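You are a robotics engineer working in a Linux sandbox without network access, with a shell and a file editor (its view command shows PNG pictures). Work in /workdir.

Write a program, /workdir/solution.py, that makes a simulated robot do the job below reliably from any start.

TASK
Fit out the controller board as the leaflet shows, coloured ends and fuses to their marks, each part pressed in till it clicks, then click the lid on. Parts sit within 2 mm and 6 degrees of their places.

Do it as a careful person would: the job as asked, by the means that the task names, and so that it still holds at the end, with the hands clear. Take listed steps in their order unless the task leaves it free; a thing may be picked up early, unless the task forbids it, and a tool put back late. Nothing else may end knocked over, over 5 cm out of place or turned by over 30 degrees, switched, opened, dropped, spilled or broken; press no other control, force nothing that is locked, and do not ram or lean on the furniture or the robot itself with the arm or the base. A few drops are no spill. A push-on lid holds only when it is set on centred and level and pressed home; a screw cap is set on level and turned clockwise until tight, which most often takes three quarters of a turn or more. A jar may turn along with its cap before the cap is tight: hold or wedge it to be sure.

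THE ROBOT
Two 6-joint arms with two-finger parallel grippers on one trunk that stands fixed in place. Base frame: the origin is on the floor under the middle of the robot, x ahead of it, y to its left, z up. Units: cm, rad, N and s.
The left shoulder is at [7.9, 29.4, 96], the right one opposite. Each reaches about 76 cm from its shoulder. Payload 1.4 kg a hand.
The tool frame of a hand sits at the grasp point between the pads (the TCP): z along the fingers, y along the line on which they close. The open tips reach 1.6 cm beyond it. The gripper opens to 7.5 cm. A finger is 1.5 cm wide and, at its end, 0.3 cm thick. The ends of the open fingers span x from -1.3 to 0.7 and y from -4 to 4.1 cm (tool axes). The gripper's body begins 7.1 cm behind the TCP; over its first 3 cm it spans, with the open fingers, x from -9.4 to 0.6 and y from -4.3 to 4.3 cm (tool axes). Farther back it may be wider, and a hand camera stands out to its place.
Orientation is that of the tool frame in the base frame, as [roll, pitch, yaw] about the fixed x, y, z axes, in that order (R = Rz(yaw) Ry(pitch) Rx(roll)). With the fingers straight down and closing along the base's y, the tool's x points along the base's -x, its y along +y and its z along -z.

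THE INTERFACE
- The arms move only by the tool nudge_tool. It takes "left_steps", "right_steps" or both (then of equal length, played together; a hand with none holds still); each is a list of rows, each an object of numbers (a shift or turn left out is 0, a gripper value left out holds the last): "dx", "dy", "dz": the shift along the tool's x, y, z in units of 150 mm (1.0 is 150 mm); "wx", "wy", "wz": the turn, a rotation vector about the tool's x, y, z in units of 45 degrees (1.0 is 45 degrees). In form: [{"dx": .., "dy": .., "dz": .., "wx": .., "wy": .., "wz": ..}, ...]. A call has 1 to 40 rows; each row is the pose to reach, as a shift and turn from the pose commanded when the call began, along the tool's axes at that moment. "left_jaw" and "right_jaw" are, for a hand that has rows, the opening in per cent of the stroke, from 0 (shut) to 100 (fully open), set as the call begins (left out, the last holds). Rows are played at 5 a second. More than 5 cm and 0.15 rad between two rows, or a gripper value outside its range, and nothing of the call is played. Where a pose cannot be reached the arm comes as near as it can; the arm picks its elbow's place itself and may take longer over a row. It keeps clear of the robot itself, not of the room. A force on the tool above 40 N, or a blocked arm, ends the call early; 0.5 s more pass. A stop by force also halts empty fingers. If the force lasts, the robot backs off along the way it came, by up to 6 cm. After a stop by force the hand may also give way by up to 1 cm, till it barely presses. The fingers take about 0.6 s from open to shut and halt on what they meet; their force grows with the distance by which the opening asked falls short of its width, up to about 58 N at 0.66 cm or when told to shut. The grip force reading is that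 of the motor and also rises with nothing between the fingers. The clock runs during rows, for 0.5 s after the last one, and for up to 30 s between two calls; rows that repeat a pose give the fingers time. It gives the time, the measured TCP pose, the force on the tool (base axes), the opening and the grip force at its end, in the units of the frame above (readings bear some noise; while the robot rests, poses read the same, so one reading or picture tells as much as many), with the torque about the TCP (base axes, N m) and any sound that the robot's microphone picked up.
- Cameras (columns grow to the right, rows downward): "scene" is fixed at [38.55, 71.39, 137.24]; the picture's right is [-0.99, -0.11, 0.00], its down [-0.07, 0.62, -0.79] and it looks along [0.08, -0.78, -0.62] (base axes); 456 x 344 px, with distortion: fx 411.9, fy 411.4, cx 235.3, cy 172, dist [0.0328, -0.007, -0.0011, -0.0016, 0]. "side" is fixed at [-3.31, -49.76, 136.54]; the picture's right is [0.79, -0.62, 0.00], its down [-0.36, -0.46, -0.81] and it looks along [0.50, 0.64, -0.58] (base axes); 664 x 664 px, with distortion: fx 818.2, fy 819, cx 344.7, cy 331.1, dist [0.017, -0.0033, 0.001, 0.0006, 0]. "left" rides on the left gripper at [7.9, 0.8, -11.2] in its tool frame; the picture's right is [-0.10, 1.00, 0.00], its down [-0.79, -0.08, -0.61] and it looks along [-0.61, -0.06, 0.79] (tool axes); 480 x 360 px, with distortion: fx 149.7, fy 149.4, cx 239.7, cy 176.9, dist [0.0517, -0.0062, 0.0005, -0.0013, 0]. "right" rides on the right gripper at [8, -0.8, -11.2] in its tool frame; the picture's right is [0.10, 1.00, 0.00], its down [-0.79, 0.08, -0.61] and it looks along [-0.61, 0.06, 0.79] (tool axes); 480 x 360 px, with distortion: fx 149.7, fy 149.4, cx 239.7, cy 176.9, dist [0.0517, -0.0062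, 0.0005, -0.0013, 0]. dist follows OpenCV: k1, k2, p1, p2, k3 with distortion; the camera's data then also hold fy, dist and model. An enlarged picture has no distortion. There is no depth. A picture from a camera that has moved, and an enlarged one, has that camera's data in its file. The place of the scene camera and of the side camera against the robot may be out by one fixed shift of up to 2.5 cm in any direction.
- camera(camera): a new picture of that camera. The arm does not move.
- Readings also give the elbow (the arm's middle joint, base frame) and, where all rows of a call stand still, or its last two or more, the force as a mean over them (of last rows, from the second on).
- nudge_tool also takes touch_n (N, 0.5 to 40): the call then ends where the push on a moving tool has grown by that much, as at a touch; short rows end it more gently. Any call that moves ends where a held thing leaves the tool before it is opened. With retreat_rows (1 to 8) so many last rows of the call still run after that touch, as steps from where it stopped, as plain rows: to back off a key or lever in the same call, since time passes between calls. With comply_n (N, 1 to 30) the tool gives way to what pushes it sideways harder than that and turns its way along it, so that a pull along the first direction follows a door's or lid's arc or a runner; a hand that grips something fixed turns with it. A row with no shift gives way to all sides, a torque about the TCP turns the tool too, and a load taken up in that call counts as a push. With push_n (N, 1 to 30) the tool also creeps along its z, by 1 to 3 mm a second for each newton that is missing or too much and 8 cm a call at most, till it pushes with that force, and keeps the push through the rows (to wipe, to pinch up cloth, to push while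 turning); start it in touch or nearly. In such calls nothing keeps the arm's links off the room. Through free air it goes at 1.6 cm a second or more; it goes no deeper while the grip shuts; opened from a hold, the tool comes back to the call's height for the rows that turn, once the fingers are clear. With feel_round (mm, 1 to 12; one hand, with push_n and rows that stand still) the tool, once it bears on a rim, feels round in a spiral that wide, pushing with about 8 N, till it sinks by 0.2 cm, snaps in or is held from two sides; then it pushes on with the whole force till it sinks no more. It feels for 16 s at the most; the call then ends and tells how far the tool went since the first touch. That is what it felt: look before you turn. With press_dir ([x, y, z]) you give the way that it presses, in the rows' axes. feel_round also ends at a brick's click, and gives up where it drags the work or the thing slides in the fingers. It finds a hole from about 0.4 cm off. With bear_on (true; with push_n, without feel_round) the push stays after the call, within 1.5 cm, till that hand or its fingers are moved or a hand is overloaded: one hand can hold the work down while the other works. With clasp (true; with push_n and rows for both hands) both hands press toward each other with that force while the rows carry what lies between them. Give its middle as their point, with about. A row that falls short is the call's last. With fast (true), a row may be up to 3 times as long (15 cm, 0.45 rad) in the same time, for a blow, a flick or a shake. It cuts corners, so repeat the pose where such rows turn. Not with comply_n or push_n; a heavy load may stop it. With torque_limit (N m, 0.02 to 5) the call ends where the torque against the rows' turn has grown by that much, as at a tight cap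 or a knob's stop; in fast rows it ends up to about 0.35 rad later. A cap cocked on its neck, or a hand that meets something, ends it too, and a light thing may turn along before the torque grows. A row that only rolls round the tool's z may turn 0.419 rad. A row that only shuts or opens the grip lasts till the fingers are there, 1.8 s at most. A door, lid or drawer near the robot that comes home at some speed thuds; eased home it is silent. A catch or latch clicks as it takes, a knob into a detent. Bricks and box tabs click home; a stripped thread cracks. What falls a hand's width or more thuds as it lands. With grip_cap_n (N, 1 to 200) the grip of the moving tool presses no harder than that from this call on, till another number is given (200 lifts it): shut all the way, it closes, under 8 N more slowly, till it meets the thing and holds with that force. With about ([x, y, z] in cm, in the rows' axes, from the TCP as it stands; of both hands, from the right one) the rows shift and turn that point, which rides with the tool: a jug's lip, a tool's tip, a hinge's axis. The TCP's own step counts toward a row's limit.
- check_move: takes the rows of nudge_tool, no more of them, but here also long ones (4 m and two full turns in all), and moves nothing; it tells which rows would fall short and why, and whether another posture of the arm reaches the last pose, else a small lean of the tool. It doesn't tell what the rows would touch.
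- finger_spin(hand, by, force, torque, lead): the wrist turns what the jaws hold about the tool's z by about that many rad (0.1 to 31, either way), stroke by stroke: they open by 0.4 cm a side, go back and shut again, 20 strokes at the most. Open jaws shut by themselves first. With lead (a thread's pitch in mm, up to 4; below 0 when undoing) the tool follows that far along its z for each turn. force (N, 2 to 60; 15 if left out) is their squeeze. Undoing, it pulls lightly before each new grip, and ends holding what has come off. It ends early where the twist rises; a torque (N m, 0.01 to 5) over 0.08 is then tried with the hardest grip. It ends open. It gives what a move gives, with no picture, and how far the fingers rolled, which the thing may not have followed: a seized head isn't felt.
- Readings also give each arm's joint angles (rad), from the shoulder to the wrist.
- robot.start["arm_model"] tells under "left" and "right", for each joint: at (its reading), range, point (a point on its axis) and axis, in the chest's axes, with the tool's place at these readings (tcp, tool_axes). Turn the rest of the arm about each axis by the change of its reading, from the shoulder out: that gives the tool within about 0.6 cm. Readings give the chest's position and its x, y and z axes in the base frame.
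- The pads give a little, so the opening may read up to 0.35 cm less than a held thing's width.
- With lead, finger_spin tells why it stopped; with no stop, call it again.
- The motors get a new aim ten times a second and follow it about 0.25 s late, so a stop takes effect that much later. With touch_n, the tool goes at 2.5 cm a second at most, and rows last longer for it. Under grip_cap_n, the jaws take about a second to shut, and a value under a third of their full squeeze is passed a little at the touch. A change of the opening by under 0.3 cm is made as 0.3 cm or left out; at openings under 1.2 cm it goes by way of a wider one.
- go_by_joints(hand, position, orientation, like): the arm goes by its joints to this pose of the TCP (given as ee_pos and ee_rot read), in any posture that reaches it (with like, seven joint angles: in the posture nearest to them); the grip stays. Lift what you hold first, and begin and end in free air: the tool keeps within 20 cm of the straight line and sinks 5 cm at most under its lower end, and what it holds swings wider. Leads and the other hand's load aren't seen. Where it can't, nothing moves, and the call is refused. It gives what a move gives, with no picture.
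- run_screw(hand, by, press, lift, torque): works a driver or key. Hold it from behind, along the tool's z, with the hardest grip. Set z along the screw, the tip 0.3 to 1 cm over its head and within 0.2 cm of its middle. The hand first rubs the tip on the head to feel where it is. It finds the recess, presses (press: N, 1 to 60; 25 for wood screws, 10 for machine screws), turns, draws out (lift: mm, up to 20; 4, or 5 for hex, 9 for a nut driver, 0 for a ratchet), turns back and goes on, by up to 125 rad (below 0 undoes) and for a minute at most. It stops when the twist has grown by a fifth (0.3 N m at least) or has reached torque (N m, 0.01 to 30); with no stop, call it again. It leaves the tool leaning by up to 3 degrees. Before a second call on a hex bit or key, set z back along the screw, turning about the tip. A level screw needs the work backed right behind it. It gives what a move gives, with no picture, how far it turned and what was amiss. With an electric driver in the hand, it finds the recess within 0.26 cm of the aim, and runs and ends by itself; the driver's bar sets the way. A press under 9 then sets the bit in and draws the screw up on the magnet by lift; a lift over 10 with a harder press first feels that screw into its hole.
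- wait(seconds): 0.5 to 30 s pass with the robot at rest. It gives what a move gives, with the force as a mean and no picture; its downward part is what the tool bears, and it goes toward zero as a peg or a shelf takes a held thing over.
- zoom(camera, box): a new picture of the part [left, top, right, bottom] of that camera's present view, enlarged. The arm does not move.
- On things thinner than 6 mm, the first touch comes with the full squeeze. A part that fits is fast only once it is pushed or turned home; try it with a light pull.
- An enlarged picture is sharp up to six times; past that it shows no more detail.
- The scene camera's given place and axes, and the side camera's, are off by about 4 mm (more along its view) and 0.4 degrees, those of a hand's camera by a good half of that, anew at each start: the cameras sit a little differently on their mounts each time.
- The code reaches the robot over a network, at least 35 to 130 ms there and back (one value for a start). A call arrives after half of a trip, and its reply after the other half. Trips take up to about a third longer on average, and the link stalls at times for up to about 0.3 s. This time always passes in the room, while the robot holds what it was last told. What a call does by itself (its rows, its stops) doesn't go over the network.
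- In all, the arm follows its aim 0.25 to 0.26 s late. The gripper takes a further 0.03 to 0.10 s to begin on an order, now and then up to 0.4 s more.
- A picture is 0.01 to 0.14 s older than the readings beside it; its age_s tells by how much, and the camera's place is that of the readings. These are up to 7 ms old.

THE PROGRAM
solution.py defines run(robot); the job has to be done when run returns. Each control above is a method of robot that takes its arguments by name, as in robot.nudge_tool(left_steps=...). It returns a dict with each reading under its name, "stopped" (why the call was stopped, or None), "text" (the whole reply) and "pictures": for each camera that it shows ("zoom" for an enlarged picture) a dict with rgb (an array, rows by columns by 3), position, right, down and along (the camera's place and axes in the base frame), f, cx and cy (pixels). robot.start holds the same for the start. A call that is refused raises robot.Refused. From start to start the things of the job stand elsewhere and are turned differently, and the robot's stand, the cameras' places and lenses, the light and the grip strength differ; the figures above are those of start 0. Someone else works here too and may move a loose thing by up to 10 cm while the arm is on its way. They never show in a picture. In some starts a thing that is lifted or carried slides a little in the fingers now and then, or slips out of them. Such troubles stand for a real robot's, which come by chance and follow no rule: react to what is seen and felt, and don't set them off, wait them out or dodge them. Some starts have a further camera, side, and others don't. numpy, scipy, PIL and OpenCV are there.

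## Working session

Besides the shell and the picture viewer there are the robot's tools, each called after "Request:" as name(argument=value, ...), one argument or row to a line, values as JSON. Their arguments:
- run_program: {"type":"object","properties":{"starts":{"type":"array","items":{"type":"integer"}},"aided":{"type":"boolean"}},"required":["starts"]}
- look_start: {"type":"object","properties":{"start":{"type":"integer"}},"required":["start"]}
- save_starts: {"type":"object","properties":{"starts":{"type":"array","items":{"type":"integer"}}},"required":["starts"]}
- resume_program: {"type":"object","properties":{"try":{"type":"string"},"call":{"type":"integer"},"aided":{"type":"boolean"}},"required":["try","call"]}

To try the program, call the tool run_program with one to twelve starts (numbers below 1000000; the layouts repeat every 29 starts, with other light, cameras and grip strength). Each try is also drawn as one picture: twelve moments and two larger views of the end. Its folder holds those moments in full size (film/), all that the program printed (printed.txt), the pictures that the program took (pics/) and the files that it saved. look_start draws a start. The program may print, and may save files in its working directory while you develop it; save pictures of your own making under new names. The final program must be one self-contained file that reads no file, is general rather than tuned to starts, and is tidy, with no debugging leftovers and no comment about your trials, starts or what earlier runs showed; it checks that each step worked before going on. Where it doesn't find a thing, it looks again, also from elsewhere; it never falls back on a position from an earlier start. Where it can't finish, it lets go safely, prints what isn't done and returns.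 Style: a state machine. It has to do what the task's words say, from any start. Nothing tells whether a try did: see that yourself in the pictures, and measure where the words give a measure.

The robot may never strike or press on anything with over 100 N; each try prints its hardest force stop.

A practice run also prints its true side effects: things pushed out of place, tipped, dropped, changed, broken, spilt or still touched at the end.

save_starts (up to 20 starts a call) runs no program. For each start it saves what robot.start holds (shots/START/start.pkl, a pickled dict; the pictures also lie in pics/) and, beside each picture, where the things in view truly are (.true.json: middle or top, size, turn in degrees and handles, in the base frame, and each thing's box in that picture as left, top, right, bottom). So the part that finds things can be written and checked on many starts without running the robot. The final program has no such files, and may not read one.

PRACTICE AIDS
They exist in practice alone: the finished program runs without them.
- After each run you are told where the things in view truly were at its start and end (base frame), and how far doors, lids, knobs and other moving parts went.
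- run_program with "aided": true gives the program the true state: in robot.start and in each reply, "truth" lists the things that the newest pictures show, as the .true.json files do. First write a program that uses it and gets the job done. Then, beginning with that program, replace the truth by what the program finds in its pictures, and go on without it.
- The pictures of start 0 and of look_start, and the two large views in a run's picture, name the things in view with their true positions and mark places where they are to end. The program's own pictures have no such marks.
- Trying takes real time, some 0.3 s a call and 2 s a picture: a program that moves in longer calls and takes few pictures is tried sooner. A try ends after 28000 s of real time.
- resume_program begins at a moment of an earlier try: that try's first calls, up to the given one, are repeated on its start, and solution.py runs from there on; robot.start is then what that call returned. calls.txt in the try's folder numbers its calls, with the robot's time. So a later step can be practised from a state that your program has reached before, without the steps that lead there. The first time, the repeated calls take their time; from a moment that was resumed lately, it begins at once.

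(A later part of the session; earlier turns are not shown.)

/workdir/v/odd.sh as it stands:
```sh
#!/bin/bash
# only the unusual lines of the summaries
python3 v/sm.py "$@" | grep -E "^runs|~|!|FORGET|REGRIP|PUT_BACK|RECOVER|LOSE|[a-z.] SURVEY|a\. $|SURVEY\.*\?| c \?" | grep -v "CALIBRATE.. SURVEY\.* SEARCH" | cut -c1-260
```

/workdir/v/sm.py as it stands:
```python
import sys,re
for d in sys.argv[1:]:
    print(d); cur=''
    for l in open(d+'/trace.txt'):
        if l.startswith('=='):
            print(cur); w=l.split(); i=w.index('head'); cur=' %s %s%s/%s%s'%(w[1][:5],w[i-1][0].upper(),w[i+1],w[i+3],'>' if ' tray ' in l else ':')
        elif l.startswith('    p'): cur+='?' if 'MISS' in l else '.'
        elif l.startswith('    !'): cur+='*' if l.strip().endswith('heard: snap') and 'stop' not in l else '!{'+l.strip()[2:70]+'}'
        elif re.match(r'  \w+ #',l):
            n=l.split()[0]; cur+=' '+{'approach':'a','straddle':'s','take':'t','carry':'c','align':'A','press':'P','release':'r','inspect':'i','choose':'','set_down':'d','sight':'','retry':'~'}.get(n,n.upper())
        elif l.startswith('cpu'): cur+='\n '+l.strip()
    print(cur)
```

Request:
run_program(
  starts=[214,211,212,213,215,216,217,218,219,220,221,223],
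)

```text
start 214: the program ran to its end; ended at 1311 s after 722 calls; force stops 0; side effects: none; picture: runs/031_start214/film.png
truly, at the start (base frame, cm): controller board middle [49.4, 11.9, 75.0], turned -174.0 degrees; motor driver middle [56.3, -6.5, 75.6], turned -90.0 degrees; motor driver middle [56.3, -11.5, 75.6], turned -90.0 degrees; motor driver middle [56.3, -16.5, 75.6], turned -90.0 degrees; motor driver middle [51.5, -6.5, 75.6], turned -90.0 degrees; motor driver middle [51.5, -11.5, 75.6], turned -90.0 degrees; red blade fuse middle [37.3, -6.5, 75.4], turned -90.0 degrees; blue blade fuse middle [37.3, -11.5, 75.4], turned -90.0 degrees; terminal block middle [46.2, -6.5, 75.4], turned -90.0 degrees; terminal block middle [46.2, -11.5, 75.4], turned -90.0 degrees; plug-in relay middle [50.8, -16.5, 75.8], turned -90.0 degrees; radio module middle [40.7, -16.5, 75.3], turned -90.0 degrees; fan lid middle [46.8, -27.5, 77.5], turned 0.0 degrees; antistatic tray middle [46.8, -19.2, 74.6], turned -90.0 degrees; folded teal t-shirt middle [44.1, -48.5, 77.1], turned -89.0 degrees; folded teal t-shirt middle [45.0, -49.2, 75.0], turned -91.0 degrees
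truly, at the end (base frame, cm): controller board middle [49.4, 11.9, 75.0], turned -174.0 degrees; motor driver middle [43.4, 7.4, 76.4], turned -174.0 degrees; motor driver middle [46.6, 7.8, 76.4], turned -174.0 degrees; motor driver middle [49.7, 8.1, 76.4], turned -173.0 degrees; motor driver middle [56.1, 8.7, 76.4], turned -173.0 degrees; red blade fuse middle [55.7, 12.7, 76.1], turned 6.0 degrees; blue blade fuse middle [52.1, 12.4, 76.1], turned 5.0 degrees; terminal block middle [51.7, 16.2, 76.1], turned -174.0 degrees; terminal block middle [55.3, 16.6, 76.1], turned -174.0 degrees; plug-in relay middle [47.7, 14.0, 76.6], turned 6.0 degrees; radio module middle [43.2, 13.4, 76.1], turned -175.0 degrees; fan lid middle [49.4, 11.9, 78.0], turned -174.0 degrees; purple t-shirt middle [40.8, 35.9, 77.9], its own corners (two of the hem, then the upper outer ends) [[44.0, 40.0, 74.5], [41.5, 35.1, 74.5], [29.6, 34.8, 74.5], [36.9, 38.4, 74.5]], the middle of its top edge [38.4, 36.7, 81.3], 16% lying open; laundry basket middle [40.8, 37.0, 77.5], turned -90.0 degrees; folded teal t-shirt middle [44.1, -48.5, 77.1], turned -89.0 degrees; folded teal t-shirt middle [45.0, -49.2, 75.0], turned -91.0 degrees
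All parts and the lid have clicked in.

start 211: the program ran to its end; ended at 913 s after 528 calls; force stops 0; side effects: none; picture: runs/031_start211/film.png
truly, at the start (base frame, cm): controller board middle [51.7, 15.9, 75.0], turned -99.0 degrees; motor driver middle [55.4, -0.4, 75.6], turned -90.0 degrees; motor driver middle [55.5, -5.4, 75.6], turned -90.0 degrees; motor driver middle [55.5, -10.4, 75.6], turned -90.0 degrees; motor driver middle [50.6, -0.5, 75.6], turned -90.0 degrees; motor driver middle [50.7, -5.5, 75.6], turned -90.0 degrees; red blade fuse middle [36.4, -0.6, 75.4], turned -90.0 degrees; blue blade fuse middle [36.5, -5.6, 75.4], turned -90.0 degrees; terminal block middle [45.3, -0.5, 75.4], turned -90.0 degrees; terminal block middle [45.4, -5.5, 75.4], turned -90.0 degrees; plug-in relay middle [50.0, -10.5, 75.8], turned -90.0 degrees; radio module middle [39.9, -10.6, 75.3], turned -90.0 degrees; fan lid middle [46.1, -21.5, 77.5], turned 0.0 degrees; antistatic tray middle [46.0, -13.2, 74.6], turned -90.0 degrees; folded teal t-shirt middle [44.1, -43.5, 77.1], turned -89.0 degrees; folded teal t-shirt middle [45.0, -44.2, 75.0], turned -91.0 degrees
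truly, at the end (base frame, cm): controller board middle [51.6, 16.0, 75.0], turned -98.0 degrees; motor driver middle [55.8, 18.6, 76.4], turned -98.0 degrees; motor driver middle [54.4, 9.1, 76.4], turned -98.0 degrees; motor driver middle [54.9, 12.2, 76.4], turned -98.0 degrees; motor driver middle [56.3, 21.7, 76.4], turned -99.0 degrees; motor driver middle [55.4, 15.4, 76.4], turned -98.0 degrees; red blade fuse middle [52.4, 22.3, 76.1], turned 82.0 degrees; blue blade fuse middle [51.8, 18.7, 76.1], turned 81.0 degrees; terminal block middle [48.5, 22.9, 76.1], turned -98.0 degrees; terminal block middle [48.0, 19.3, 76.1], turned -98.0 degrees; plug-in relay middle [49.2, 14.9, 76.6], turned -98.0 degrees; radio module middle [48.6, 10.3, 76.1], turned -98.0 degrees; fan lid middle [51.6, 16.0, 78.0], turned 82.0 degrees; purple t-shirt middle [40.8, 40.9, 77.9], its own corners (two of the hem, then the upper outer ends) [[44.0, 45.0, 74.5], [41.5, 40.1, 74.5], [29.6, 39.8, 74.5], [36.9, 43.4, 74.5]], the middle of its top edge [38.4, 41.7, 81.3], 16% lying open; laundry basket middle [40.8, 42.0, 77.5], turned -90.0 degrees; folded teal t-shirt middle [44.1, -43.5, 77.1], turned -89.0 degrees
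All parts and the lid have clicked in.

start 212: the program ran to its end; ended at 993 s after 557 calls; force stops 0; side effects: none; picture: runs/031_start212/film.png
truly, at the start (base frame, cm): controller board middle [35.7, 17.0, 75.0], turned -175.0 degrees; motor driver middle [51.4, 1.8, 75.6], turned -85.0 degrees; motor driver middle [51.8, -3.2, 75.6], turned -85.0 degrees; motor driver middle [52.2, -8.2, 75.6], turned -85.0 degrees; motor driver middle [46.6, 1.4, 75.6], turned -85.0 degrees; motor driver middle [47.0, -3.6, 75.6], turned -85.0 degrees; red blade fuse middle [32.5, 0.2, 75.4], turned -85.0 degrees; blue blade fuse middle [32.9, -4.7, 75.4], turned -85.0 degrees; terminal block middle [41.3, 1.0, 75.4], turned -85.0 degrees; terminal block middle [41.7, -4.0, 75.4], turned -85.0 degrees; plug-in relay middle [46.7, -8.6, 75.8], turned -85.0 degrees; radio module middle [36.7, -9.4, 75.3], turned -85.0 degrees; fan lid middle [43.7, -19.9, 77.5], turned 5.0 degrees; folded teal t-shirt middle [39.1, -43.5, 77.1], turned -89.0 degrees; folded teal t-shirt middle [40.0, -44.2, 75.0], turned -91.0 degrees; purple t-shirt middle [35.8, 40.9, 77.9], its own corners (two of the hem, then the upper outer ends) [[39.0, 45.0, 74.5], [36.5, 40.1, 74.5], [24.6, 39.8, 74.5], [31.9, 43.4, 74.5]], the middle of its top edge [33.4, 41.7, 81.3], 16% lying open
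truly, at the end (base frame, cm): controller board middle [35.7, 17.0, 75.0], turned -175.0 degrees; motor driver middle [36.0, 13.2, 76.4], turned -174.0 degrees; motor driver middle [29.7, 12.6, 76.4], turned -175.0 degrees; motor driver middle [32.8, 12.9, 76.4], turned -174.0 degrees; motor driver middle [42.4, 13.8, 76.4], turned -175.0 degrees; motor driver middle [39.2, 13.5, 76.4], turned -174.0 degrees; red blade fuse middle [42.0, 17.7, 76.1], turned 5.0 degrees; blue blade fuse middle [38.5, 17.4, 76.1], turned 5.0 degrees; terminal block middle [41.7, 21.6, 76.1], turned -175.0 degrees; terminal block middle [38.1, 21.3, 76.1], turned -175.0 degrees; plug-in relay middle [34.1, 19.0, 76.6], turned 5.0 degrees; radio module middle [29.5, 18.5, 76.1], turned -175.0 degrees; fan lid middle [35.7, 17.0, 78.0], turned 5.0 degrees; purple t-shirt middle [35.8, 40.9, 77.9], its own corners (two of the hem, then the upper outer ends) [[39.0, 45.0, 74.5], [36.5, 40.1, 74.5], [24.6, 39.8, 74.5], [31.9, 43.4, 74.5]], the middle of its top edge [33.4, 41.7, 81.3], 16% lying open; laundry basket middle [35.8, 42.0, 77.5], turned -90.0 degrees; folded teal t-shirt middle [39.1, -43.5, 77.1], turned -89.0 degrees
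All parts and the lid have clicked in.

start 213: the program ran to its end; ended at 1340 s after 771 calls; force stops 0; side effects: none; picture: runs/031_start213/film.png
truly, at the start (base frame, cm): controller board middle [50.0, 18.3, 75.0], turned 11.0 degrees; motor driver middle [58.4, 3.6, 75.6], turned -91.0 degrees; motor driver middle [58.3, -1.4, 75.6], turned -91.0 degrees; motor driver middle [58.2, -6.4, 75.6], turned -91.0 degrees; motor driver middle [53.6, 3.7, 75.6], turned -91.0 degrees; motor driver middle [53.5, -1.3, 75.6], turned -91.0 degrees; red blade fuse middle [39.4, 3.9, 75.4], turned -91.0 degrees; blue blade fuse middle [39.3, -1.1, 75.4], turned -91.0 degrees; terminal block middle [48.3, 3.8, 75.4], turned -91.0 degrees; terminal block middle [48.2, -1.2, 75.4], turned -91.0 degrees; plug-in relay middle [52.7, -6.3, 75.8], turned -91.0 degrees; radio module middle [42.6, -6.2, 75.3], turned -91.0 degrees; fan lid middle [48.6, -17.3, 77.5], turned -1.0 degrees; antistatic tray middle [48.7, -9.0, 74.6], turned -91.0 degrees; folded teal t-shirt middle [49.1, -38.5, 77.1], turned -89.0 degrees; purple t-shirt middle [45.8, 45.9, 77.9], its own corners (two of the hem, then the upper outer ends) [[49.0, 50.0, 74.5], [46.5, 45.1, 74.5], [34.6, 44.8, 74.5], [41.9, 48.4, 74.5]], the middle of its top edge [43.4, 46.7, 81.3], 16% lying open
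truly, at the end (base frame, cm): controller board middle [46.3, 17.9, 75.0], turned 22.0 degrees; motor driver middle [44.8, 21.5, 76.4], turned 23.0 degrees; motor driver middle [41.9, 20.2, 76.4], turned 23.0 degrees; motor driver middle [38.9, 19.0, 76.4], turned 23.0 degrees; motor driver middle [50.8, 23.9, 76.4], turned 22.0 degrees; motor driver middle [47.8, 22.7, 76.4], turned 23.0 degrees; red blade fuse middle [40.4, 15.3, 76.1], turned 22.0 degrees; blue blade fuse middle [43.7, 16.7, 76.1], turned 22.0 degrees; terminal block middle [45.2, 13.1, 76.1], turned 22.0 degrees; terminal block middle [41.9, 11.7, 76.1], turned 22.0 degrees; plug-in relay middle [48.4, 16.4, 76.6], turned -158.0 degrees; radio module middle [52.6, 18.2, 76.1], turned 22.0 degrees; fan lid middle [46.3, 17.9, 78.0], turned -158.0 degrees; purple t-shirt middle [45.8, 45.9, 77.9], its own corners (two of the hem, then the upper outer ends) [[49.0, 50.0, 74.5], [46.5, 45.1, 74.5], [34.6, 44.8, 74.5], [41.9, 48.4, 74.5]], the middle of its top edge [43.4, 46.7, 81.3], 16% lying open; folded teal t-shirt middle [49.1, -38.5, 77.1], turned -89.0 degrees; laundry basket middle [45.8, 47.0, 77.5], turned -90.0 degrees
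All parts and the lid have clicked in.

start 215: the program ran to its end; ended at 806 s after 496 calls; force stops 0; side effects: none; picture: runs/031_start215/film.png
truly, at the start (base frame, cm): controller board middle [41.9, 15.5, 75.0], turned -92.0 degrees; motor driver middle [50.4, 0.2, 75.6], turned -89.0 degrees; motor driver middle [50.5, -4.8, 75.6], turned -89.0 degrees; motor driver middle [50.6, -9.8, 75.6], turned -89.0 degrees; motor driver middle [45.6, 0.1, 75.6], turned -89.0 degrees; motor driver middle [45.7, -4.9, 75.6], turned -89.0 degrees; red blade fuse middle [31.4, -0.1, 75.4], turned -89.0 degrees; blue blade fuse middle [31.5, -5.1, 75.4], turned -89.0 degrees; terminal block middle [40.3, 0.0, 75.4], turned -89.0 degrees; terminal block middle [40.4, -5.0, 75.4], turned -89.0 degrees; plug-in relay middle [45.1, -9.9, 75.8], turned -89.0 degrees; radio module middle [35.0, -10.1, 75.3], turned -89.0 degrees; fan lid middle [41.3, -20.9, 77.5], turned 1.0 degrees; antistatic tray middle [41.1, -12.6, 74.6], turned -89.0 degrees; purple t-shirt middle [35.8, 40.9, 77.9], its own corners (two of the hem, then the upper outer ends) [[39.0, 45.0, 74.5], [36.5, 40.1, 74.5], [24.6, 39.8, 74.5], [31.9, 43.4, 74.5]], the middle of its top edge [33.4, 41.7, 81.3], 16% lying open; laundry basket middle [35.8, 42.0, 77.5], turned -90.0 degrees
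truly, at the end (base frame, cm): controller board middle [41.9, 15.5, 75.0], turned -92.0 degrees; motor driver middle [45.7, 15.4, 76.4], turned -91.0 degrees; motor driver middle [45.5, 9.0, 76.4], turned -92.0 degrees; motor driver middle [45.6, 12.2, 76.4], turned -91.0 degrees; motor driver middle [45.9, 21.7, 76.4], turned -92.0 degrees; motor driver middle [45.8, 18.6, 76.4], turned -91.0 degrees; red blade fuse middle [41.9, 21.9, 76.1], turned 88.0 degrees; blue blade fuse middle [41.8, 18.3, 76.1], turned -91.0 degrees; terminal block middle [38.0, 22.0, 76.1], turned -92.0 degrees; terminal block middle [37.9, 18.4, 76.1], turned -92.0 degrees; plug-in relay middle [39.6, 14.1, 76.6], turned -92.0 degrees; radio module middle [39.6, 9.5, 76.1], turned -92.0 degrees; fan lid middle [41.9, 15.5, 78.0], turned 88.0 degrees; purple t-shirt middle [35.8, 40.9, 77.9], its own corners (two of the hem, then the upper outer ends) [[39.0, 45.0, 74.5], [36.5, 40.1, 74.5], [24.6, 39.8, 74.5], [31.9, 43.4, 74.5]], the middle of its top edge [33.4, 41.7, 81.3], 16% lying open; laundry basket middle [35.8, 42.0, 77.5], turned -90.0 degrees; folded teal t-shirt middle [39.1, -43.5, 77.1], turned -89.0 degrees
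All parts and the lid have clicked in.

start 216: the program ran to its end; ended at 809 s after 498 calls; force stops 0; side effects: none; picture: runs/031_start216/film.png
truly, at the start (base frame, cm): controller board middle [44.2, 21.2, 75.0], turned -91.0 degrees; motor driver middle [50.5, 5.1, 75.6], turned -87.0 degrees; motor driver middle [50.7, 0.1, 75.6], turned -87.0 degrees; motor driver middle [51.0, -4.9, 75.6], turned -87.0 degrees; motor driver middle [45.7, 4.9, 75.6], turned -87.0 degrees; motor driver middle [45.9, -0.1, 75.6], turned -87.0 degrees; red blade fuse middle [31.5, 4.1, 75.4], turned -87.0 degrees; blue blade fuse middle [31.8, -0.9, 75.4], turned -87.0 degrees; terminal block middle [40.4, 4.6, 75.4], turned -87.0 degrees; terminal block middle [40.6, -0.4, 75.4], turned -87.0 degrees; plug-in relay middle [45.5, -5.2, 75.8], turned -87.0 degrees; radio module middle [35.4, -5.7, 75.3], turned -87.0 degrees; fan lid middle [42.1, -16.4, 77.5], turned 3.0 degrees; antistatic tray middle [41.7, -8.1, 74.6], turned -87.0 degrees; folded teal t-shirt middle [39.1, -38.5, 77.1], turned -89.0 degrees; folded teal t-shirt middle [40.0, -39.2, 75.0], turned -91.0 degrees
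truly, at the end (base frame, cm): controller board middle [44.1, 21.2, 75.0], turned -91.0 degrees; motor driver middle [47.9, 21.1, 76.4], turned -91.0 degrees; motor driver middle [47.9, 17.9, 76.4], turned -91.0 degrees; motor driver middle [47.8, 14.7, 76.4], turned -91.0 degrees; motor driver middle [48.1, 27.5, 76.4], turned -90.0 degrees; motor driver middle [48.0, 24.3, 76.4], turned -91.0 degrees; red blade fuse middle [44.1, 27.7, 76.1], turned 88.0 degrees; blue blade fuse middle [44.0, 24.0, 76.1], turned -91.0 degrees; terminal block middle [40.2, 27.7, 76.1], turned -91.0 degrees; terminal block middle [40.1, 24.1, 76.1], turned -91.0 degrees; plug-in relay middle [41.9, 19.9, 76.6], turned -91.0 degrees; radio module middle [41.9, 15.3, 76.1], turned -91.0 degrees; fan lid middle [44.1, 21.2, 78.0], turned 89.0 degrees; folded teal t-shirt middle [39.1, -38.5, 77.1], turned -89.0 degrees; purple t-shirt middle [35.8, 45.9, 77.9], its own corners (two of the hem, then the upper outer ends) [[39.0, 50.0, 74.5], [36.5, 45.1, 74.5], [24.6, 44.8, 74.5], [31.9, 48.4, 74.5]], the middle of its top edge [33.4, 46.7, 81.3], 16% lying open; laundry basket middle [35.8, 47.0, 77.5], turned -90.0 degrees
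All parts and the lid have clicked in.

start 217: the program ran to its end; ended at 827 s after 497 calls; force stops 0; side effects: none; picture: runs/031_start217/film.png
truly, at the start (base frame, cm): controller board middle [44.5, 20.2, 75.0], turned -88.0 degrees; motor driver middle [53.4, 3.7, 75.6], turned -89.0 degrees; motor driver middle [53.5, -1.3, 75.6], turned -89.0 degrees; motor driver middle [53.5, -6.3, 75.6], turned -89.0 degrees; motor driver middle [48.6, 3.7, 75.6], turned -89.0 degrees; motor driver middle [48.7, -1.3, 75.6], turned -89.0 degrees; red blade fuse middle [34.4, 3.6, 75.4], turned -89.0 degrees; blue blade fuse middle [34.5, -1.4, 75.4], turned -89.0 degrees; terminal block middle [43.3, 3.6, 75.4], turned -89.0 degrees; terminal block middle [43.4, -1.4, 75.4], turned -89.0 degrees; plug-in relay middle [48.0, -6.3, 75.8], turned -89.0 degrees; radio module middle [37.9, -6.4, 75.3], turned -89.0 degrees; fan lid middle [44.1, -17.3, 77.5], turned 1.0 degrees; antistatic tray middle [44.0, -9.0, 74.6], turned -89.0 degrees; purple t-shirt middle [35.8, 45.9, 77.9], its own corners (two of the hem, then the upper outer ends) [[39.0, 50.0, 74.5], [36.5, 45.1, 74.5], [24.6, 44.8, 74.5], [31.9, 48.4, 74.5]], the middle of its top edge [33.4, 46.7, 81.3], 16% lying open; laundry basket middle [35.8, 47.0, 77.5], turned -90.0 degrees
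truly, at the end (base frame, cm): controller board middle [44.5, 20.2, 75.0], turned -88.0 degrees; motor driver middle [48.4, 17.2, 76.4], turned -88.0 degrees; motor driver middle [48.2, 23.6, 76.4], turned -88.0 degrees; motor driver middle [48.1, 26.8, 76.4], turned -88.0 degrees; motor driver middle [48.3, 20.4, 76.4], turned -87.0 degrees; motor driver middle [48.5, 14.0, 76.4], turned -88.0 degrees; red blade fuse middle [44.1, 26.6, 76.1], turned 91.0 degrees; blue blade fuse middle [44.2, 23.0, 76.1], turned -88.0 degrees; terminal block middle [40.3, 22.9, 76.1], turned -88.0 degrees; terminal block middle [40.2, 26.5, 76.1], turned -88.0 degrees; plug-in relay middle [42.4, 18.8, 76.6], turned -88.0 degrees; radio module middle [42.6, 14.2, 76.1], turned -88.0 degrees; fan lid middle [44.5, 20.2, 78.0], turned 92.0 degrees; folded teal t-shirt middle [39.1, -38.5, 77.1], turned -89.0 degrees; purple t-shirt middle [35.8, 45.9, 77.9], its own corners (two of the hem, then the upper outer ends) [[39.0, 50.0, 74.5], [36.5, 45.1, 74.5], [24.6, 44.8, 74.5], [31.9, 48.4, 74.5]], the middle of its top edge [33.4, 46.7, 81.3], 16% lying open; laundry basket middle [35.8, 47.0, 77.5], turned -90.0 degrees
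All parts and the lid have clicked in.

start 218: the program ran to its end; ended at 1012 s after 609 calls; force stops 0; side effects: none; picture: runs/031_start218/film.png
truly, at the start (base frame, cm): controller board middle [48.8, 15.5, 75.0], turned -90.0 degrees; motor driver middle [58.5, 0.0, 75.6], turned -90.0 degrees; motor driver middle [58.5, -5.0, 75.6], turned -90.0 degrees; motor driver middle [58.5, -10.0, 75.6], turned -90.0 degrees; motor driver middle [53.7, 0.0, 75.6], turned -90.0 degrees; motor driver middle [53.7, -5.0, 75.6], turned -90.0 degrees; red blade fuse middle [39.5, 0.1, 75.4], turned -90.0 degrees; blue blade fuse middle [39.5, -4.9, 75.4], turned -90.0 degrees; terminal block middle [48.4, 0.0, 75.4], turned -90.0 degrees; terminal block middle [48.4, -5.0, 75.4], turned -90.0 degrees; plug-in relay middle [53.0, -10.0, 75.8], turned -90.0 degrees; radio module middle [42.9, -9.9, 75.3], turned -90.0 degrees; fan lid middle [49.0, -21.0, 77.5], turned 0.0 degrees; antistatic tray middle [49.0, -12.7, 74.6], turned -90.0 degrees; purple t-shirt middle [40.8, 40.9, 77.9], its own corners (two of the hem, then the upper outer ends) [[44.0, 45.0, 74.5], [41.5, 40.1, 74.5], [29.6, 39.8, 74.5], [36.9, 43.4, 74.5]], the middle of its top edge [38.4, 41.7, 81.3], 16% lying open; folded teal t-shirt middle [44.1, -43.5, 77.1], turned -89.0 degrees
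truly, at the end (base frame, cm): controller board middle [48.8, 15.5, 75.0], turned -90.0 degrees; motor driver middle [52.6, 21.9, 76.4], turned -90.0 degrees; motor driver middle [52.6, 18.7, 76.4], turned -90.0 degrees; motor driver middle [52.6, 15.5, 76.4], turned -90.0 degrees; motor driver middle [52.6, 9.1, 76.4], turned -90.0 degrees; motor driver middle [52.6, 12.3, 76.4], turned -90.0 degrees; red blade fuse middle [48.6, 22.0, 76.1], turned 90.0 degrees; blue blade fuse middle [48.6, 18.4, 76.1], turned -90.0 degrees; terminal block middle [44.7, 18.3, 76.1], turned -90.0 degrees; terminal block middle [44.7, 21.9, 76.1], turned -90.0 degrees; plug-in relay middle [46.6, 14.1, 76.6], turned -90.0 degrees; radio module middle [46.6, 9.5, 76.1], turned -90.0 degrees; fan lid middle [48.8, 15.5, 78.0], turned 90.0 degrees; purple t-shirt middle [40.8, 40.9, 77.9], its own corners (two of the hem, then the upper outer ends) [[44.0, 45.0, 74.5], [41.5, 40.1, 74.5], [29.6, 39.8, 74.5], [36.9, 43.4, 74.5]], the middle of its top edge [38.4, 41.7, 81.3], 16% lying open; laundry basket middle [40.8, 42.0, 77.5], turned -90.0 degrees; folded teal t-shirt middle [44.1, -43.5, 77.1], turned -89.0 degrees
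All parts and the lid have clicked in.

start 219: the program ran to its end; ended at 1053 s after 607 calls; force stops 0; side effects: none; picture: runs/031_start219/film.png
truly, at the start (base frame, cm): controller board middle [50.2, 16.0, 75.0], turned -171.0 degrees; motor driver middle [57.8, 1.5, 75.6], turned -88.0 degrees; motor driver middle [58.0, -3.5, 75.6], turned -88.0 degrees; motor driver middle [58.1, -8.5, 75.6], turned -88.0 degrees; motor driver middle [53.0, 1.4, 75.6], turned -88.0 degrees; motor driver middle [53.2, -3.6, 75.6], turned -88.0 degrees; red blade fuse middle [38.8, 1.0, 75.4], turned -88.0 degrees; blue blade fuse middle [39.0, -4.0, 75.4], turned -88.0 degrees; terminal block middle [47.7, 1.2, 75.4], turned -88.0 degrees; terminal block middle [47.9, -3.8, 75.4], turned -88.0 degrees; plug-in relay middle [52.6, -8.6, 75.8], turned -88.0 degrees; radio module middle [42.5, -8.9, 75.3], turned -88.0 degrees; fan lid middle [48.9, -19.7, 77.5], turned 2.0 degrees; antistatic tray middle [48.7, -11.4, 74.6], turned -88.0 degrees; folded teal t-shirt middle [49.1, -43.5, 77.1], turned -89.0 degrees; folded teal t-shirt middle [50.0, -44.2, 75.0], turned -91.0 degrees
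truly, at the end (base frame, cm): controller board middle [50.2, 16.0, 75.0], turned -171.0 degrees; motor driver middle [44.5, 11.2, 76.4], turned -170.0 degrees; motor driver middle [47.6, 11.7, 76.4], turned -170.0 degrees; motor driver middle [50.8, 12.2, 76.4], turned -170.0 degrees; motor driver middle [57.1, 13.3, 76.4], turned -170.0 degrees; motor driver middle [54.0, 12.8, 76.4], turned -171.0 degrees; red blade fuse middle [56.5, 17.2, 76.1], turned 9.0 degrees; blue blade fuse middle [53.0, 16.6, 76.1], turned 9.0 degrees; terminal block middle [55.8, 21.1, 76.1], turned -171.0 degrees; terminal block middle [52.3, 20.5, 76.1], turned -171.0 degrees; plug-in relay middle [48.4, 18.0, 76.6], turned 9.0 degrees; radio module middle [43.9, 17.1, 76.1], turned -171.0 degrees; fan lid middle [50.2, 16.0, 78.0], turned -171.0 degrees; purple t-shirt middle [45.8, 40.9, 77.9], its own corners (two of the hem, then the upper outer ends) [[49.0, 45.0, 74.5], [46.5, 40.1, 74.5], [34.6, 39.8, 74.5], [41.9, 43.4, 74.5]], the middle of its top edge [43.4, 41.7, 81.3], 16% lying open; laundry basket middle [45.8, 42.0, 77.5], turned -90.0 degrees; folded teal t-shirt middle [49.1, -43.5, 77.1], turned -89.0 degrees
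All parts and the lid have clicked in.

start 220: the program ran to its end; ended at 920 s after 536 calls; force stops 0; side effects: none; picture: runs/031_start220/film.png
truly, at the start (base frame, cm): controller board middle [49.4, 21.0, 75.0], turned -171.0 degrees; motor driver middle [56.3, 3.5, 75.6], turned -90.0 degrees; motor driver middle [56.3, -1.5, 75.6], turned -90.0 degrees; motor driver middle [56.3, -6.5, 75.6], turned -90.0 degrees; motor driver middle [51.5, 3.5, 75.6], turned -90.0 degrees; motor driver middle [51.5, -1.5, 75.6], turned -90.0 degrees; red blade fuse middle [37.3, 3.5, 75.4], turned -90.0 degrees; blue blade fuse middle [37.3, -1.5, 75.4], turned -90.0 degrees; terminal block middle [46.2, 3.5, 75.4], turned -90.0 degrees; terminal block middle [46.2, -1.5, 75.4], turned -90.0 degrees; plug-in relay middle [50.8, -6.5, 75.8], turned -90.0 degrees; radio module middle [40.7, -6.5, 75.3], turned -90.0 degrees; fan lid middle [46.8, -17.5, 77.5], turned 0.0 degrees; antistatic tray middle [46.8, -9.2, 74.6], turned -90.0 degrees; folded teal t-shirt middle [44.1, -38.5, 77.1], turned -89.0 degrees; folded teal t-shirt middle [45.0, -39.2, 75.0], turned -91.0 degrees
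truly, at the end (base frame, cm): controller board middle [49.4, 21.0, 75.0], turned -171.0 degrees; motor driver middle [50.0, 17.2, 76.4], turned -171.0 degrees; motor driver middle [43.6, 16.3, 76.4], turned -171.0 degrees; motor driver middle [46.8, 16.8, 76.4], turned -171.0 degrees; motor driver middle [56.3, 18.2, 76.4], turned -171.0 degrees; motor driver middle [53.1, 17.7, 76.4], turned -171.0 degrees; red blade fuse middle [55.7, 22.2, 76.1], turned 9.0 degrees; blue blade fuse middle [52.2, 21.6, 76.1], turned 9.0 degrees; terminal block middle [55.1, 26.0, 76.1], turned -171.0 degrees; terminal block middle [51.5, 25.5, 76.1], turned -171.0 degrees; plug-in relay middle [47.7, 23.0, 76.6], turned 9.0 degrees; radio module middle [43.1, 22.2, 76.1], turned -172.0 degrees; fan lid middle [49.4, 21.0, 78.0], turned 9.0 degrees; purple t-shirt middle [40.8, 45.9, 77.9], its own corners (two of the hem, then the upper outer ends) [[44.0, 50.0, 74.5], [41.5, 45.1, 74.5], [29.6, 44.8, 74.5], [36.9, 48.4, 74.5]], the middle of its top edge [38.4, 46.7, 81.3], 16% lying open; folded teal t-shirt middle [44.1, -38.5, 77.1], turned -89.0 degrees; laundry basket middle [40.8, 47.0, 77.5], turned -90.0 degrees
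All parts and the lid have clicked in.

start 221: the program ran to its end; ended at 857 s after 524 calls; force stops 0; side effects: none; picture: runs/031_start221/film.png
truly, at the start (base frame, cm): controller board middle [49.0, 20.9, 75.0], turned -92.0 degrees; motor driver middle [51.9, 4.4, 75.6], turned -92.0 degrees; motor driver middle [51.7, -0.6, 75.6], turned -92.0 degrees; motor driver middle [51.6, -5.6, 75.6], turned -92.0 degrees; motor driver middle [47.1, 4.6, 75.6], turned -92.0 degrees; motor driver middle [46.9, -0.4, 75.6], turned -92.0 degrees; red blade fuse middle [32.9, 5.0, 75.4], turned -92.0 degrees; blue blade fuse middle [32.7, 0.0, 75.4], turned -92.0 degrees; terminal block middle [41.8, 4.7, 75.4], turned -92.0 degrees; terminal block middle [41.6, -0.3, 75.4], turned -92.0 degrees; plug-in relay middle [46.1, -5.4, 75.8], turned -92.0 degrees; radio module middle [36.0, -5.1, 75.3], turned -92.0 degrees; fan lid middle [41.8, -16.3, 77.5], turned -2.0 degrees; antistatic tray middle [42.0, -8.0, 74.6], turned -92.0 degrees; folded teal t-shirt middle [44.1, -38.5, 77.1], turned -89.0 degrees; folded teal t-shirt middle [45.0, -39.2, 75.0], turned -91.0 degrees
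truly, at the end (base frame, cm): controller board middle [48.9, 20.9, 75.0], turned -92.0 degrees; motor driver middle [52.7, 20.8, 76.4], turned -92.0 degrees; motor driver middle [52.6, 17.6, 76.4], turned -92.0 degrees; motor driver middle [52.5, 14.4, 76.4], turned -92.0 degrees; motor driver middle [53.0, 27.2, 76.4], turned -92.0 degrees; motor driver middle [52.8, 24.0, 76.4], turned -92.0 degrees; red blade fuse middle [49.0, 27.4, 76.1], turned 88.0 degrees; blue blade fuse middle [48.8, 23.8, 76.1], turned 88.0 degrees; terminal block middle [45.1, 27.5, 76.1], turned -92.0 degrees; terminal block middle [44.9, 23.9, 76.1], turned -92.0 degrees; plug-in relay middle [46.7, 19.6, 76.6], turned -92.0 degrees; radio module middle [46.6, 15.0, 76.1], turned -92.0 degrees; fan lid middle [48.9, 20.9, 78.0], turned 88.0 degrees; purple t-shirt middle [40.8, 45.9, 77.9], its own corners (two of the hem, then the upper outer ends) [[44.0, 50.0, 74.5], [41.5, 45.1, 74.5], [29.6, 44.8, 74.5], [36.9, 48.4, 74.5]], the middle of its top edge [38.4, 46.7, 81.3], 16% lying open; folded teal t-shirt middle [44.1, -38.5, 77.1], turned -89.0 degrees; laundry basket middle [40.8, 47.0, 77.5], turned -90.0 degrees
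All parts and the lid have clicked in.

start 223: the program ran to its end; ended at 1149 s after 649 calls; force stops 0; side effects: none; picture: runs/031_start223/film.png
truly, at the start (base frame, cm): controller board middle [55.5, 17.1, 75.0], turned -175.0 degrees; motor driver middle [56.8, 2.6, 75.6], turned -91.0 degrees; motor driver middle [56.7, -2.4, 75.6], turned -91.0 degrees; motor driver middle [56.6, -7.4, 75.6], turned -91.0 degrees; motor driver middle [52.0, 2.8, 75.6], turned -91.0 degrees; motor driver middle [51.9, -2.2, 75.6], turned -91.0 degrees; red blade fuse middle [37.8, 3.1, 75.4], turned -91.0 degrees; blue blade fuse middle [37.7, -1.9, 75.4], turned -91.0 degrees; terminal block middle [46.7, 2.9, 75.4], turned -91.0 degrees; terminal block middle [46.6, -2.1, 75.4], turned -91.0 degrees; plug-in relay middle [51.1, -7.2, 75.8], turned -91.0 degrees; radio module middle [41.0, -7.0, 75.3], turned -91.0 degrees; fan lid middle [46.8, -18.1, 77.5], turned -1.0 degrees; antistatic tray middle [47.0, -9.8, 74.6], turned -91.0 degrees; purple t-shirt middle [45.8, 40.9, 77.9], its own corners (two of the hem, then the upper outer ends) [[49.0, 45.0, 74.5], [46.5, 40.1, 74.5], [34.6, 39.8, 74.5], [41.9, 43.4, 74.5]], the middle of its top edge [43.4, 41.7, 81.3], 16% lying open
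truly, at the end (base frame, cm): controller board middle [55.3, 17.1, 75.0], turned -176.0 degrees; motor driver middle [55.6, 13.3, 76.4], turned -176.0 degrees; motor driver middle [49.2, 12.9, 76.4], turned -175.0 degrees; motor driver middle [52.4, 13.1, 76.4], turned -175.0 degrees; motor driver middle [62.0, 13.8, 76.4], turned -174.0 degrees; motor driver middle [58.8, 13.6, 76.4], turned -176.0 degrees; red blade fuse middle [61.7, 17.8, 76.1], turned 5.0 degrees; blue blade fuse middle [58.1, 17.5, 76.1], turned 4.0 degrees; terminal block middle [61.4, 21.7, 76.1], turned -175.0 degrees; terminal block middle [57.8, 21.4, 76.1], turned -176.0 degrees; plug-in relay middle [53.7, 19.3, 76.6], turned 4.0 degrees; radio module middle [49.2, 18.8, 76.1], turned -176.0 degrees; fan lid middle [55.3, 17.1, 78.0], turned 4.0 degrees; purple t-shirt middle [45.8, 40.9, 77.9], its own corners (two of the hem, then the upper outer ends) [[49.0, 45.0, 74.5], [46.5, 40.1, 74.5], [34.6, 39.8, 74.5], [41.9, 43.4, 74.5]], the middle of its top edge [43.4, 41.7, 81.3], 16% lying open; laundry basket middle [45.8, 42.0, 77.5], turned -90.0 degrees; folded teal t-shirt middle [49.1, -43.5, 77.1], turned -89.0 degrees
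All parts and the lid have clicked in.
```

```bash
cd /workdir && v/odd.sh runs/031_* | cut -c1-220; python3 v/sm.py runs/031_start213 runs/031_start214 | cut -c1-200
```

```text
runs/031_start211
 relay R-90/10> a? FORGET SEARCH. 
runs/031_start212
 motor L90/25: a? FORGET SEARCH. 
 motor L90/15: a. s... t. c . A.. P.... ~. . A.. P....*. r i. 
 lid R90/30: a? FORGET SURVEY........ SEARCH 
 lid R90/30: a. s... t? c ??..  c . A.... P.....*. r i.  FINISH
runs/031_start213
 motor L0/25: a. s..... t FORGET SEARCH. 
 motor L0/30: a. s... t. c . A... P.. ~. . A...... P.......... ~. . A.. P......... ~. . A.. P.......... ~. PUT_BACK c d. r i. 
runs/031_start214
 radio L90/20: a. s... t. c . A.. P.... ~. . A.. P....*. r i. 
runs/031_start215
 motor L90/25: a? FORGET SEARCH. 
 relay L-90/30: a. s... t. c . A.. P.... ~. . A.... P.......*. r i. 
runs/031_start216
 lid R0/10> a. s... t. c!{437 stopped in row 11 (right hand): the held thing left the tool; th} RECOVER LOSE FORGET SURVEY........ SEARCH 
runs/031_start217
 motor L90/15: a? FORGET SEARCH. 
runs/031_start218
runs/031_start219
 motor L90/25: a. s... t. c . A.. P.... ~. . A.. P....*. r i. 
runs/031_start220
runs/031_start221
 CALIBRATE.. SURVEY?............ SEARCH........... 
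 motor L90/20: a. s... t. c . A.. P.... ~. . A..... P....*. r i. 
runs/031_start223
runs/031_start213
 CALIBRATE.. SURVEY............ SEARCH........... 
 motor L0/25: a. s..... t FORGET SEARCH. 
 motor L0/25: a. s...... t. c . A.. P.....*. r i. 
 motor L0/30: a. s... t. c . A... P.. ~. . A...... P.......... ~. . A.. P......... ~. . A.. P.......... ~. PUT_BACK c d. r i. 
 motor L-90/10: a. s... t. c . A.. P.?.??*. r i. 
 motor L90/30> a. s..... t. c d. r i. 
 motor L-90/10: a. s... t. c . A.. P...?*. r i. 
 motor L90/35> a. s... t. c d. r i. 
 motor L-90/10: a. s... t. c . A?? P?????*? r i. 
 motor R90/35> a. s... t. c d. r i. 
 motor L-90/10: a. s... t. c . A.?. P?????*? r i. 
 blue L180/10: a. s.... t. c . A...... P???..*. r i. 
 red L180/10: a. s... t. c . A.. P.....*. r i. 
 termi L0/10: a. s... t. c . A.. P.....*. r i. 
 termi L0/15: a. s....... t. c . A.. P.....*. r i. 
 radio L0/15: a. s...... t. c . A.. P.....*. r i. 
 relay R-90/20> a. s..... t. c d. r i. 
 relay L-90/10: a. s.... t? c . A...... P........*. r i. 
 lid R90/15> a. s... t. c d. r i. 
 lid L90/25: a. s... t. c . A... P......*. r i.  FINISH
 cpu 102.013928673 pics 345
runs/031_start214
 CALIBRATE.. SURVEY............ SEARCH........... 
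 motor R90/15> a. s.... t. c d. r i. 
 motor L180/25: a. s... t. c . A.. P....*. r i. 
 motor R90/20> a. s... t. c d. r i. 
 motor L90/25: a. s... t. c . A... P....*. r i. 
 motor R90/20> a. s... t. c d. r i. 
 motor L90/20: a. s... t. c . A.. P....*. r i. 
 motor R90/25> a. s... t. c d. r i. 
 motor L90/20: a. s... t. c . A.... P....*. r i. 
 motor R90/30> a. s... t. c d. r i. 
 motor L90/20: a. s... t. c . A.. P....*. r i. 
 red L180/20: a. s...... t. c . A.. P....*. r i. 
 blue L180/20: a. s... t. c . A.. P....*. r i. 
 termi R180/10> a. s... t. c d. r i. 
 termi L180/20: a. s... t. c . A... P....*. r i. 
 termi R180/10> a. s... t. c d. r i. 
 termi L180/20: a. s... t. c . A.. P....*. r i. 
 relay R-90/10> a. s... t. c d. r i. 
 relay L180/20: a. s... t. c . A.. P......*. r i. 
 radio R90/10> a. s... t. c d. r i. 
 radio L90/20: a. s... t. c . A.. P.... ~. . A.. P....*. r i. 
 lid R0/10> a. s... t. c d. r i. 
 lid L180/35: a. s... t. c . A....... P.....*. r i.  FINISH
 cpu 81.322630776 pics 300
```

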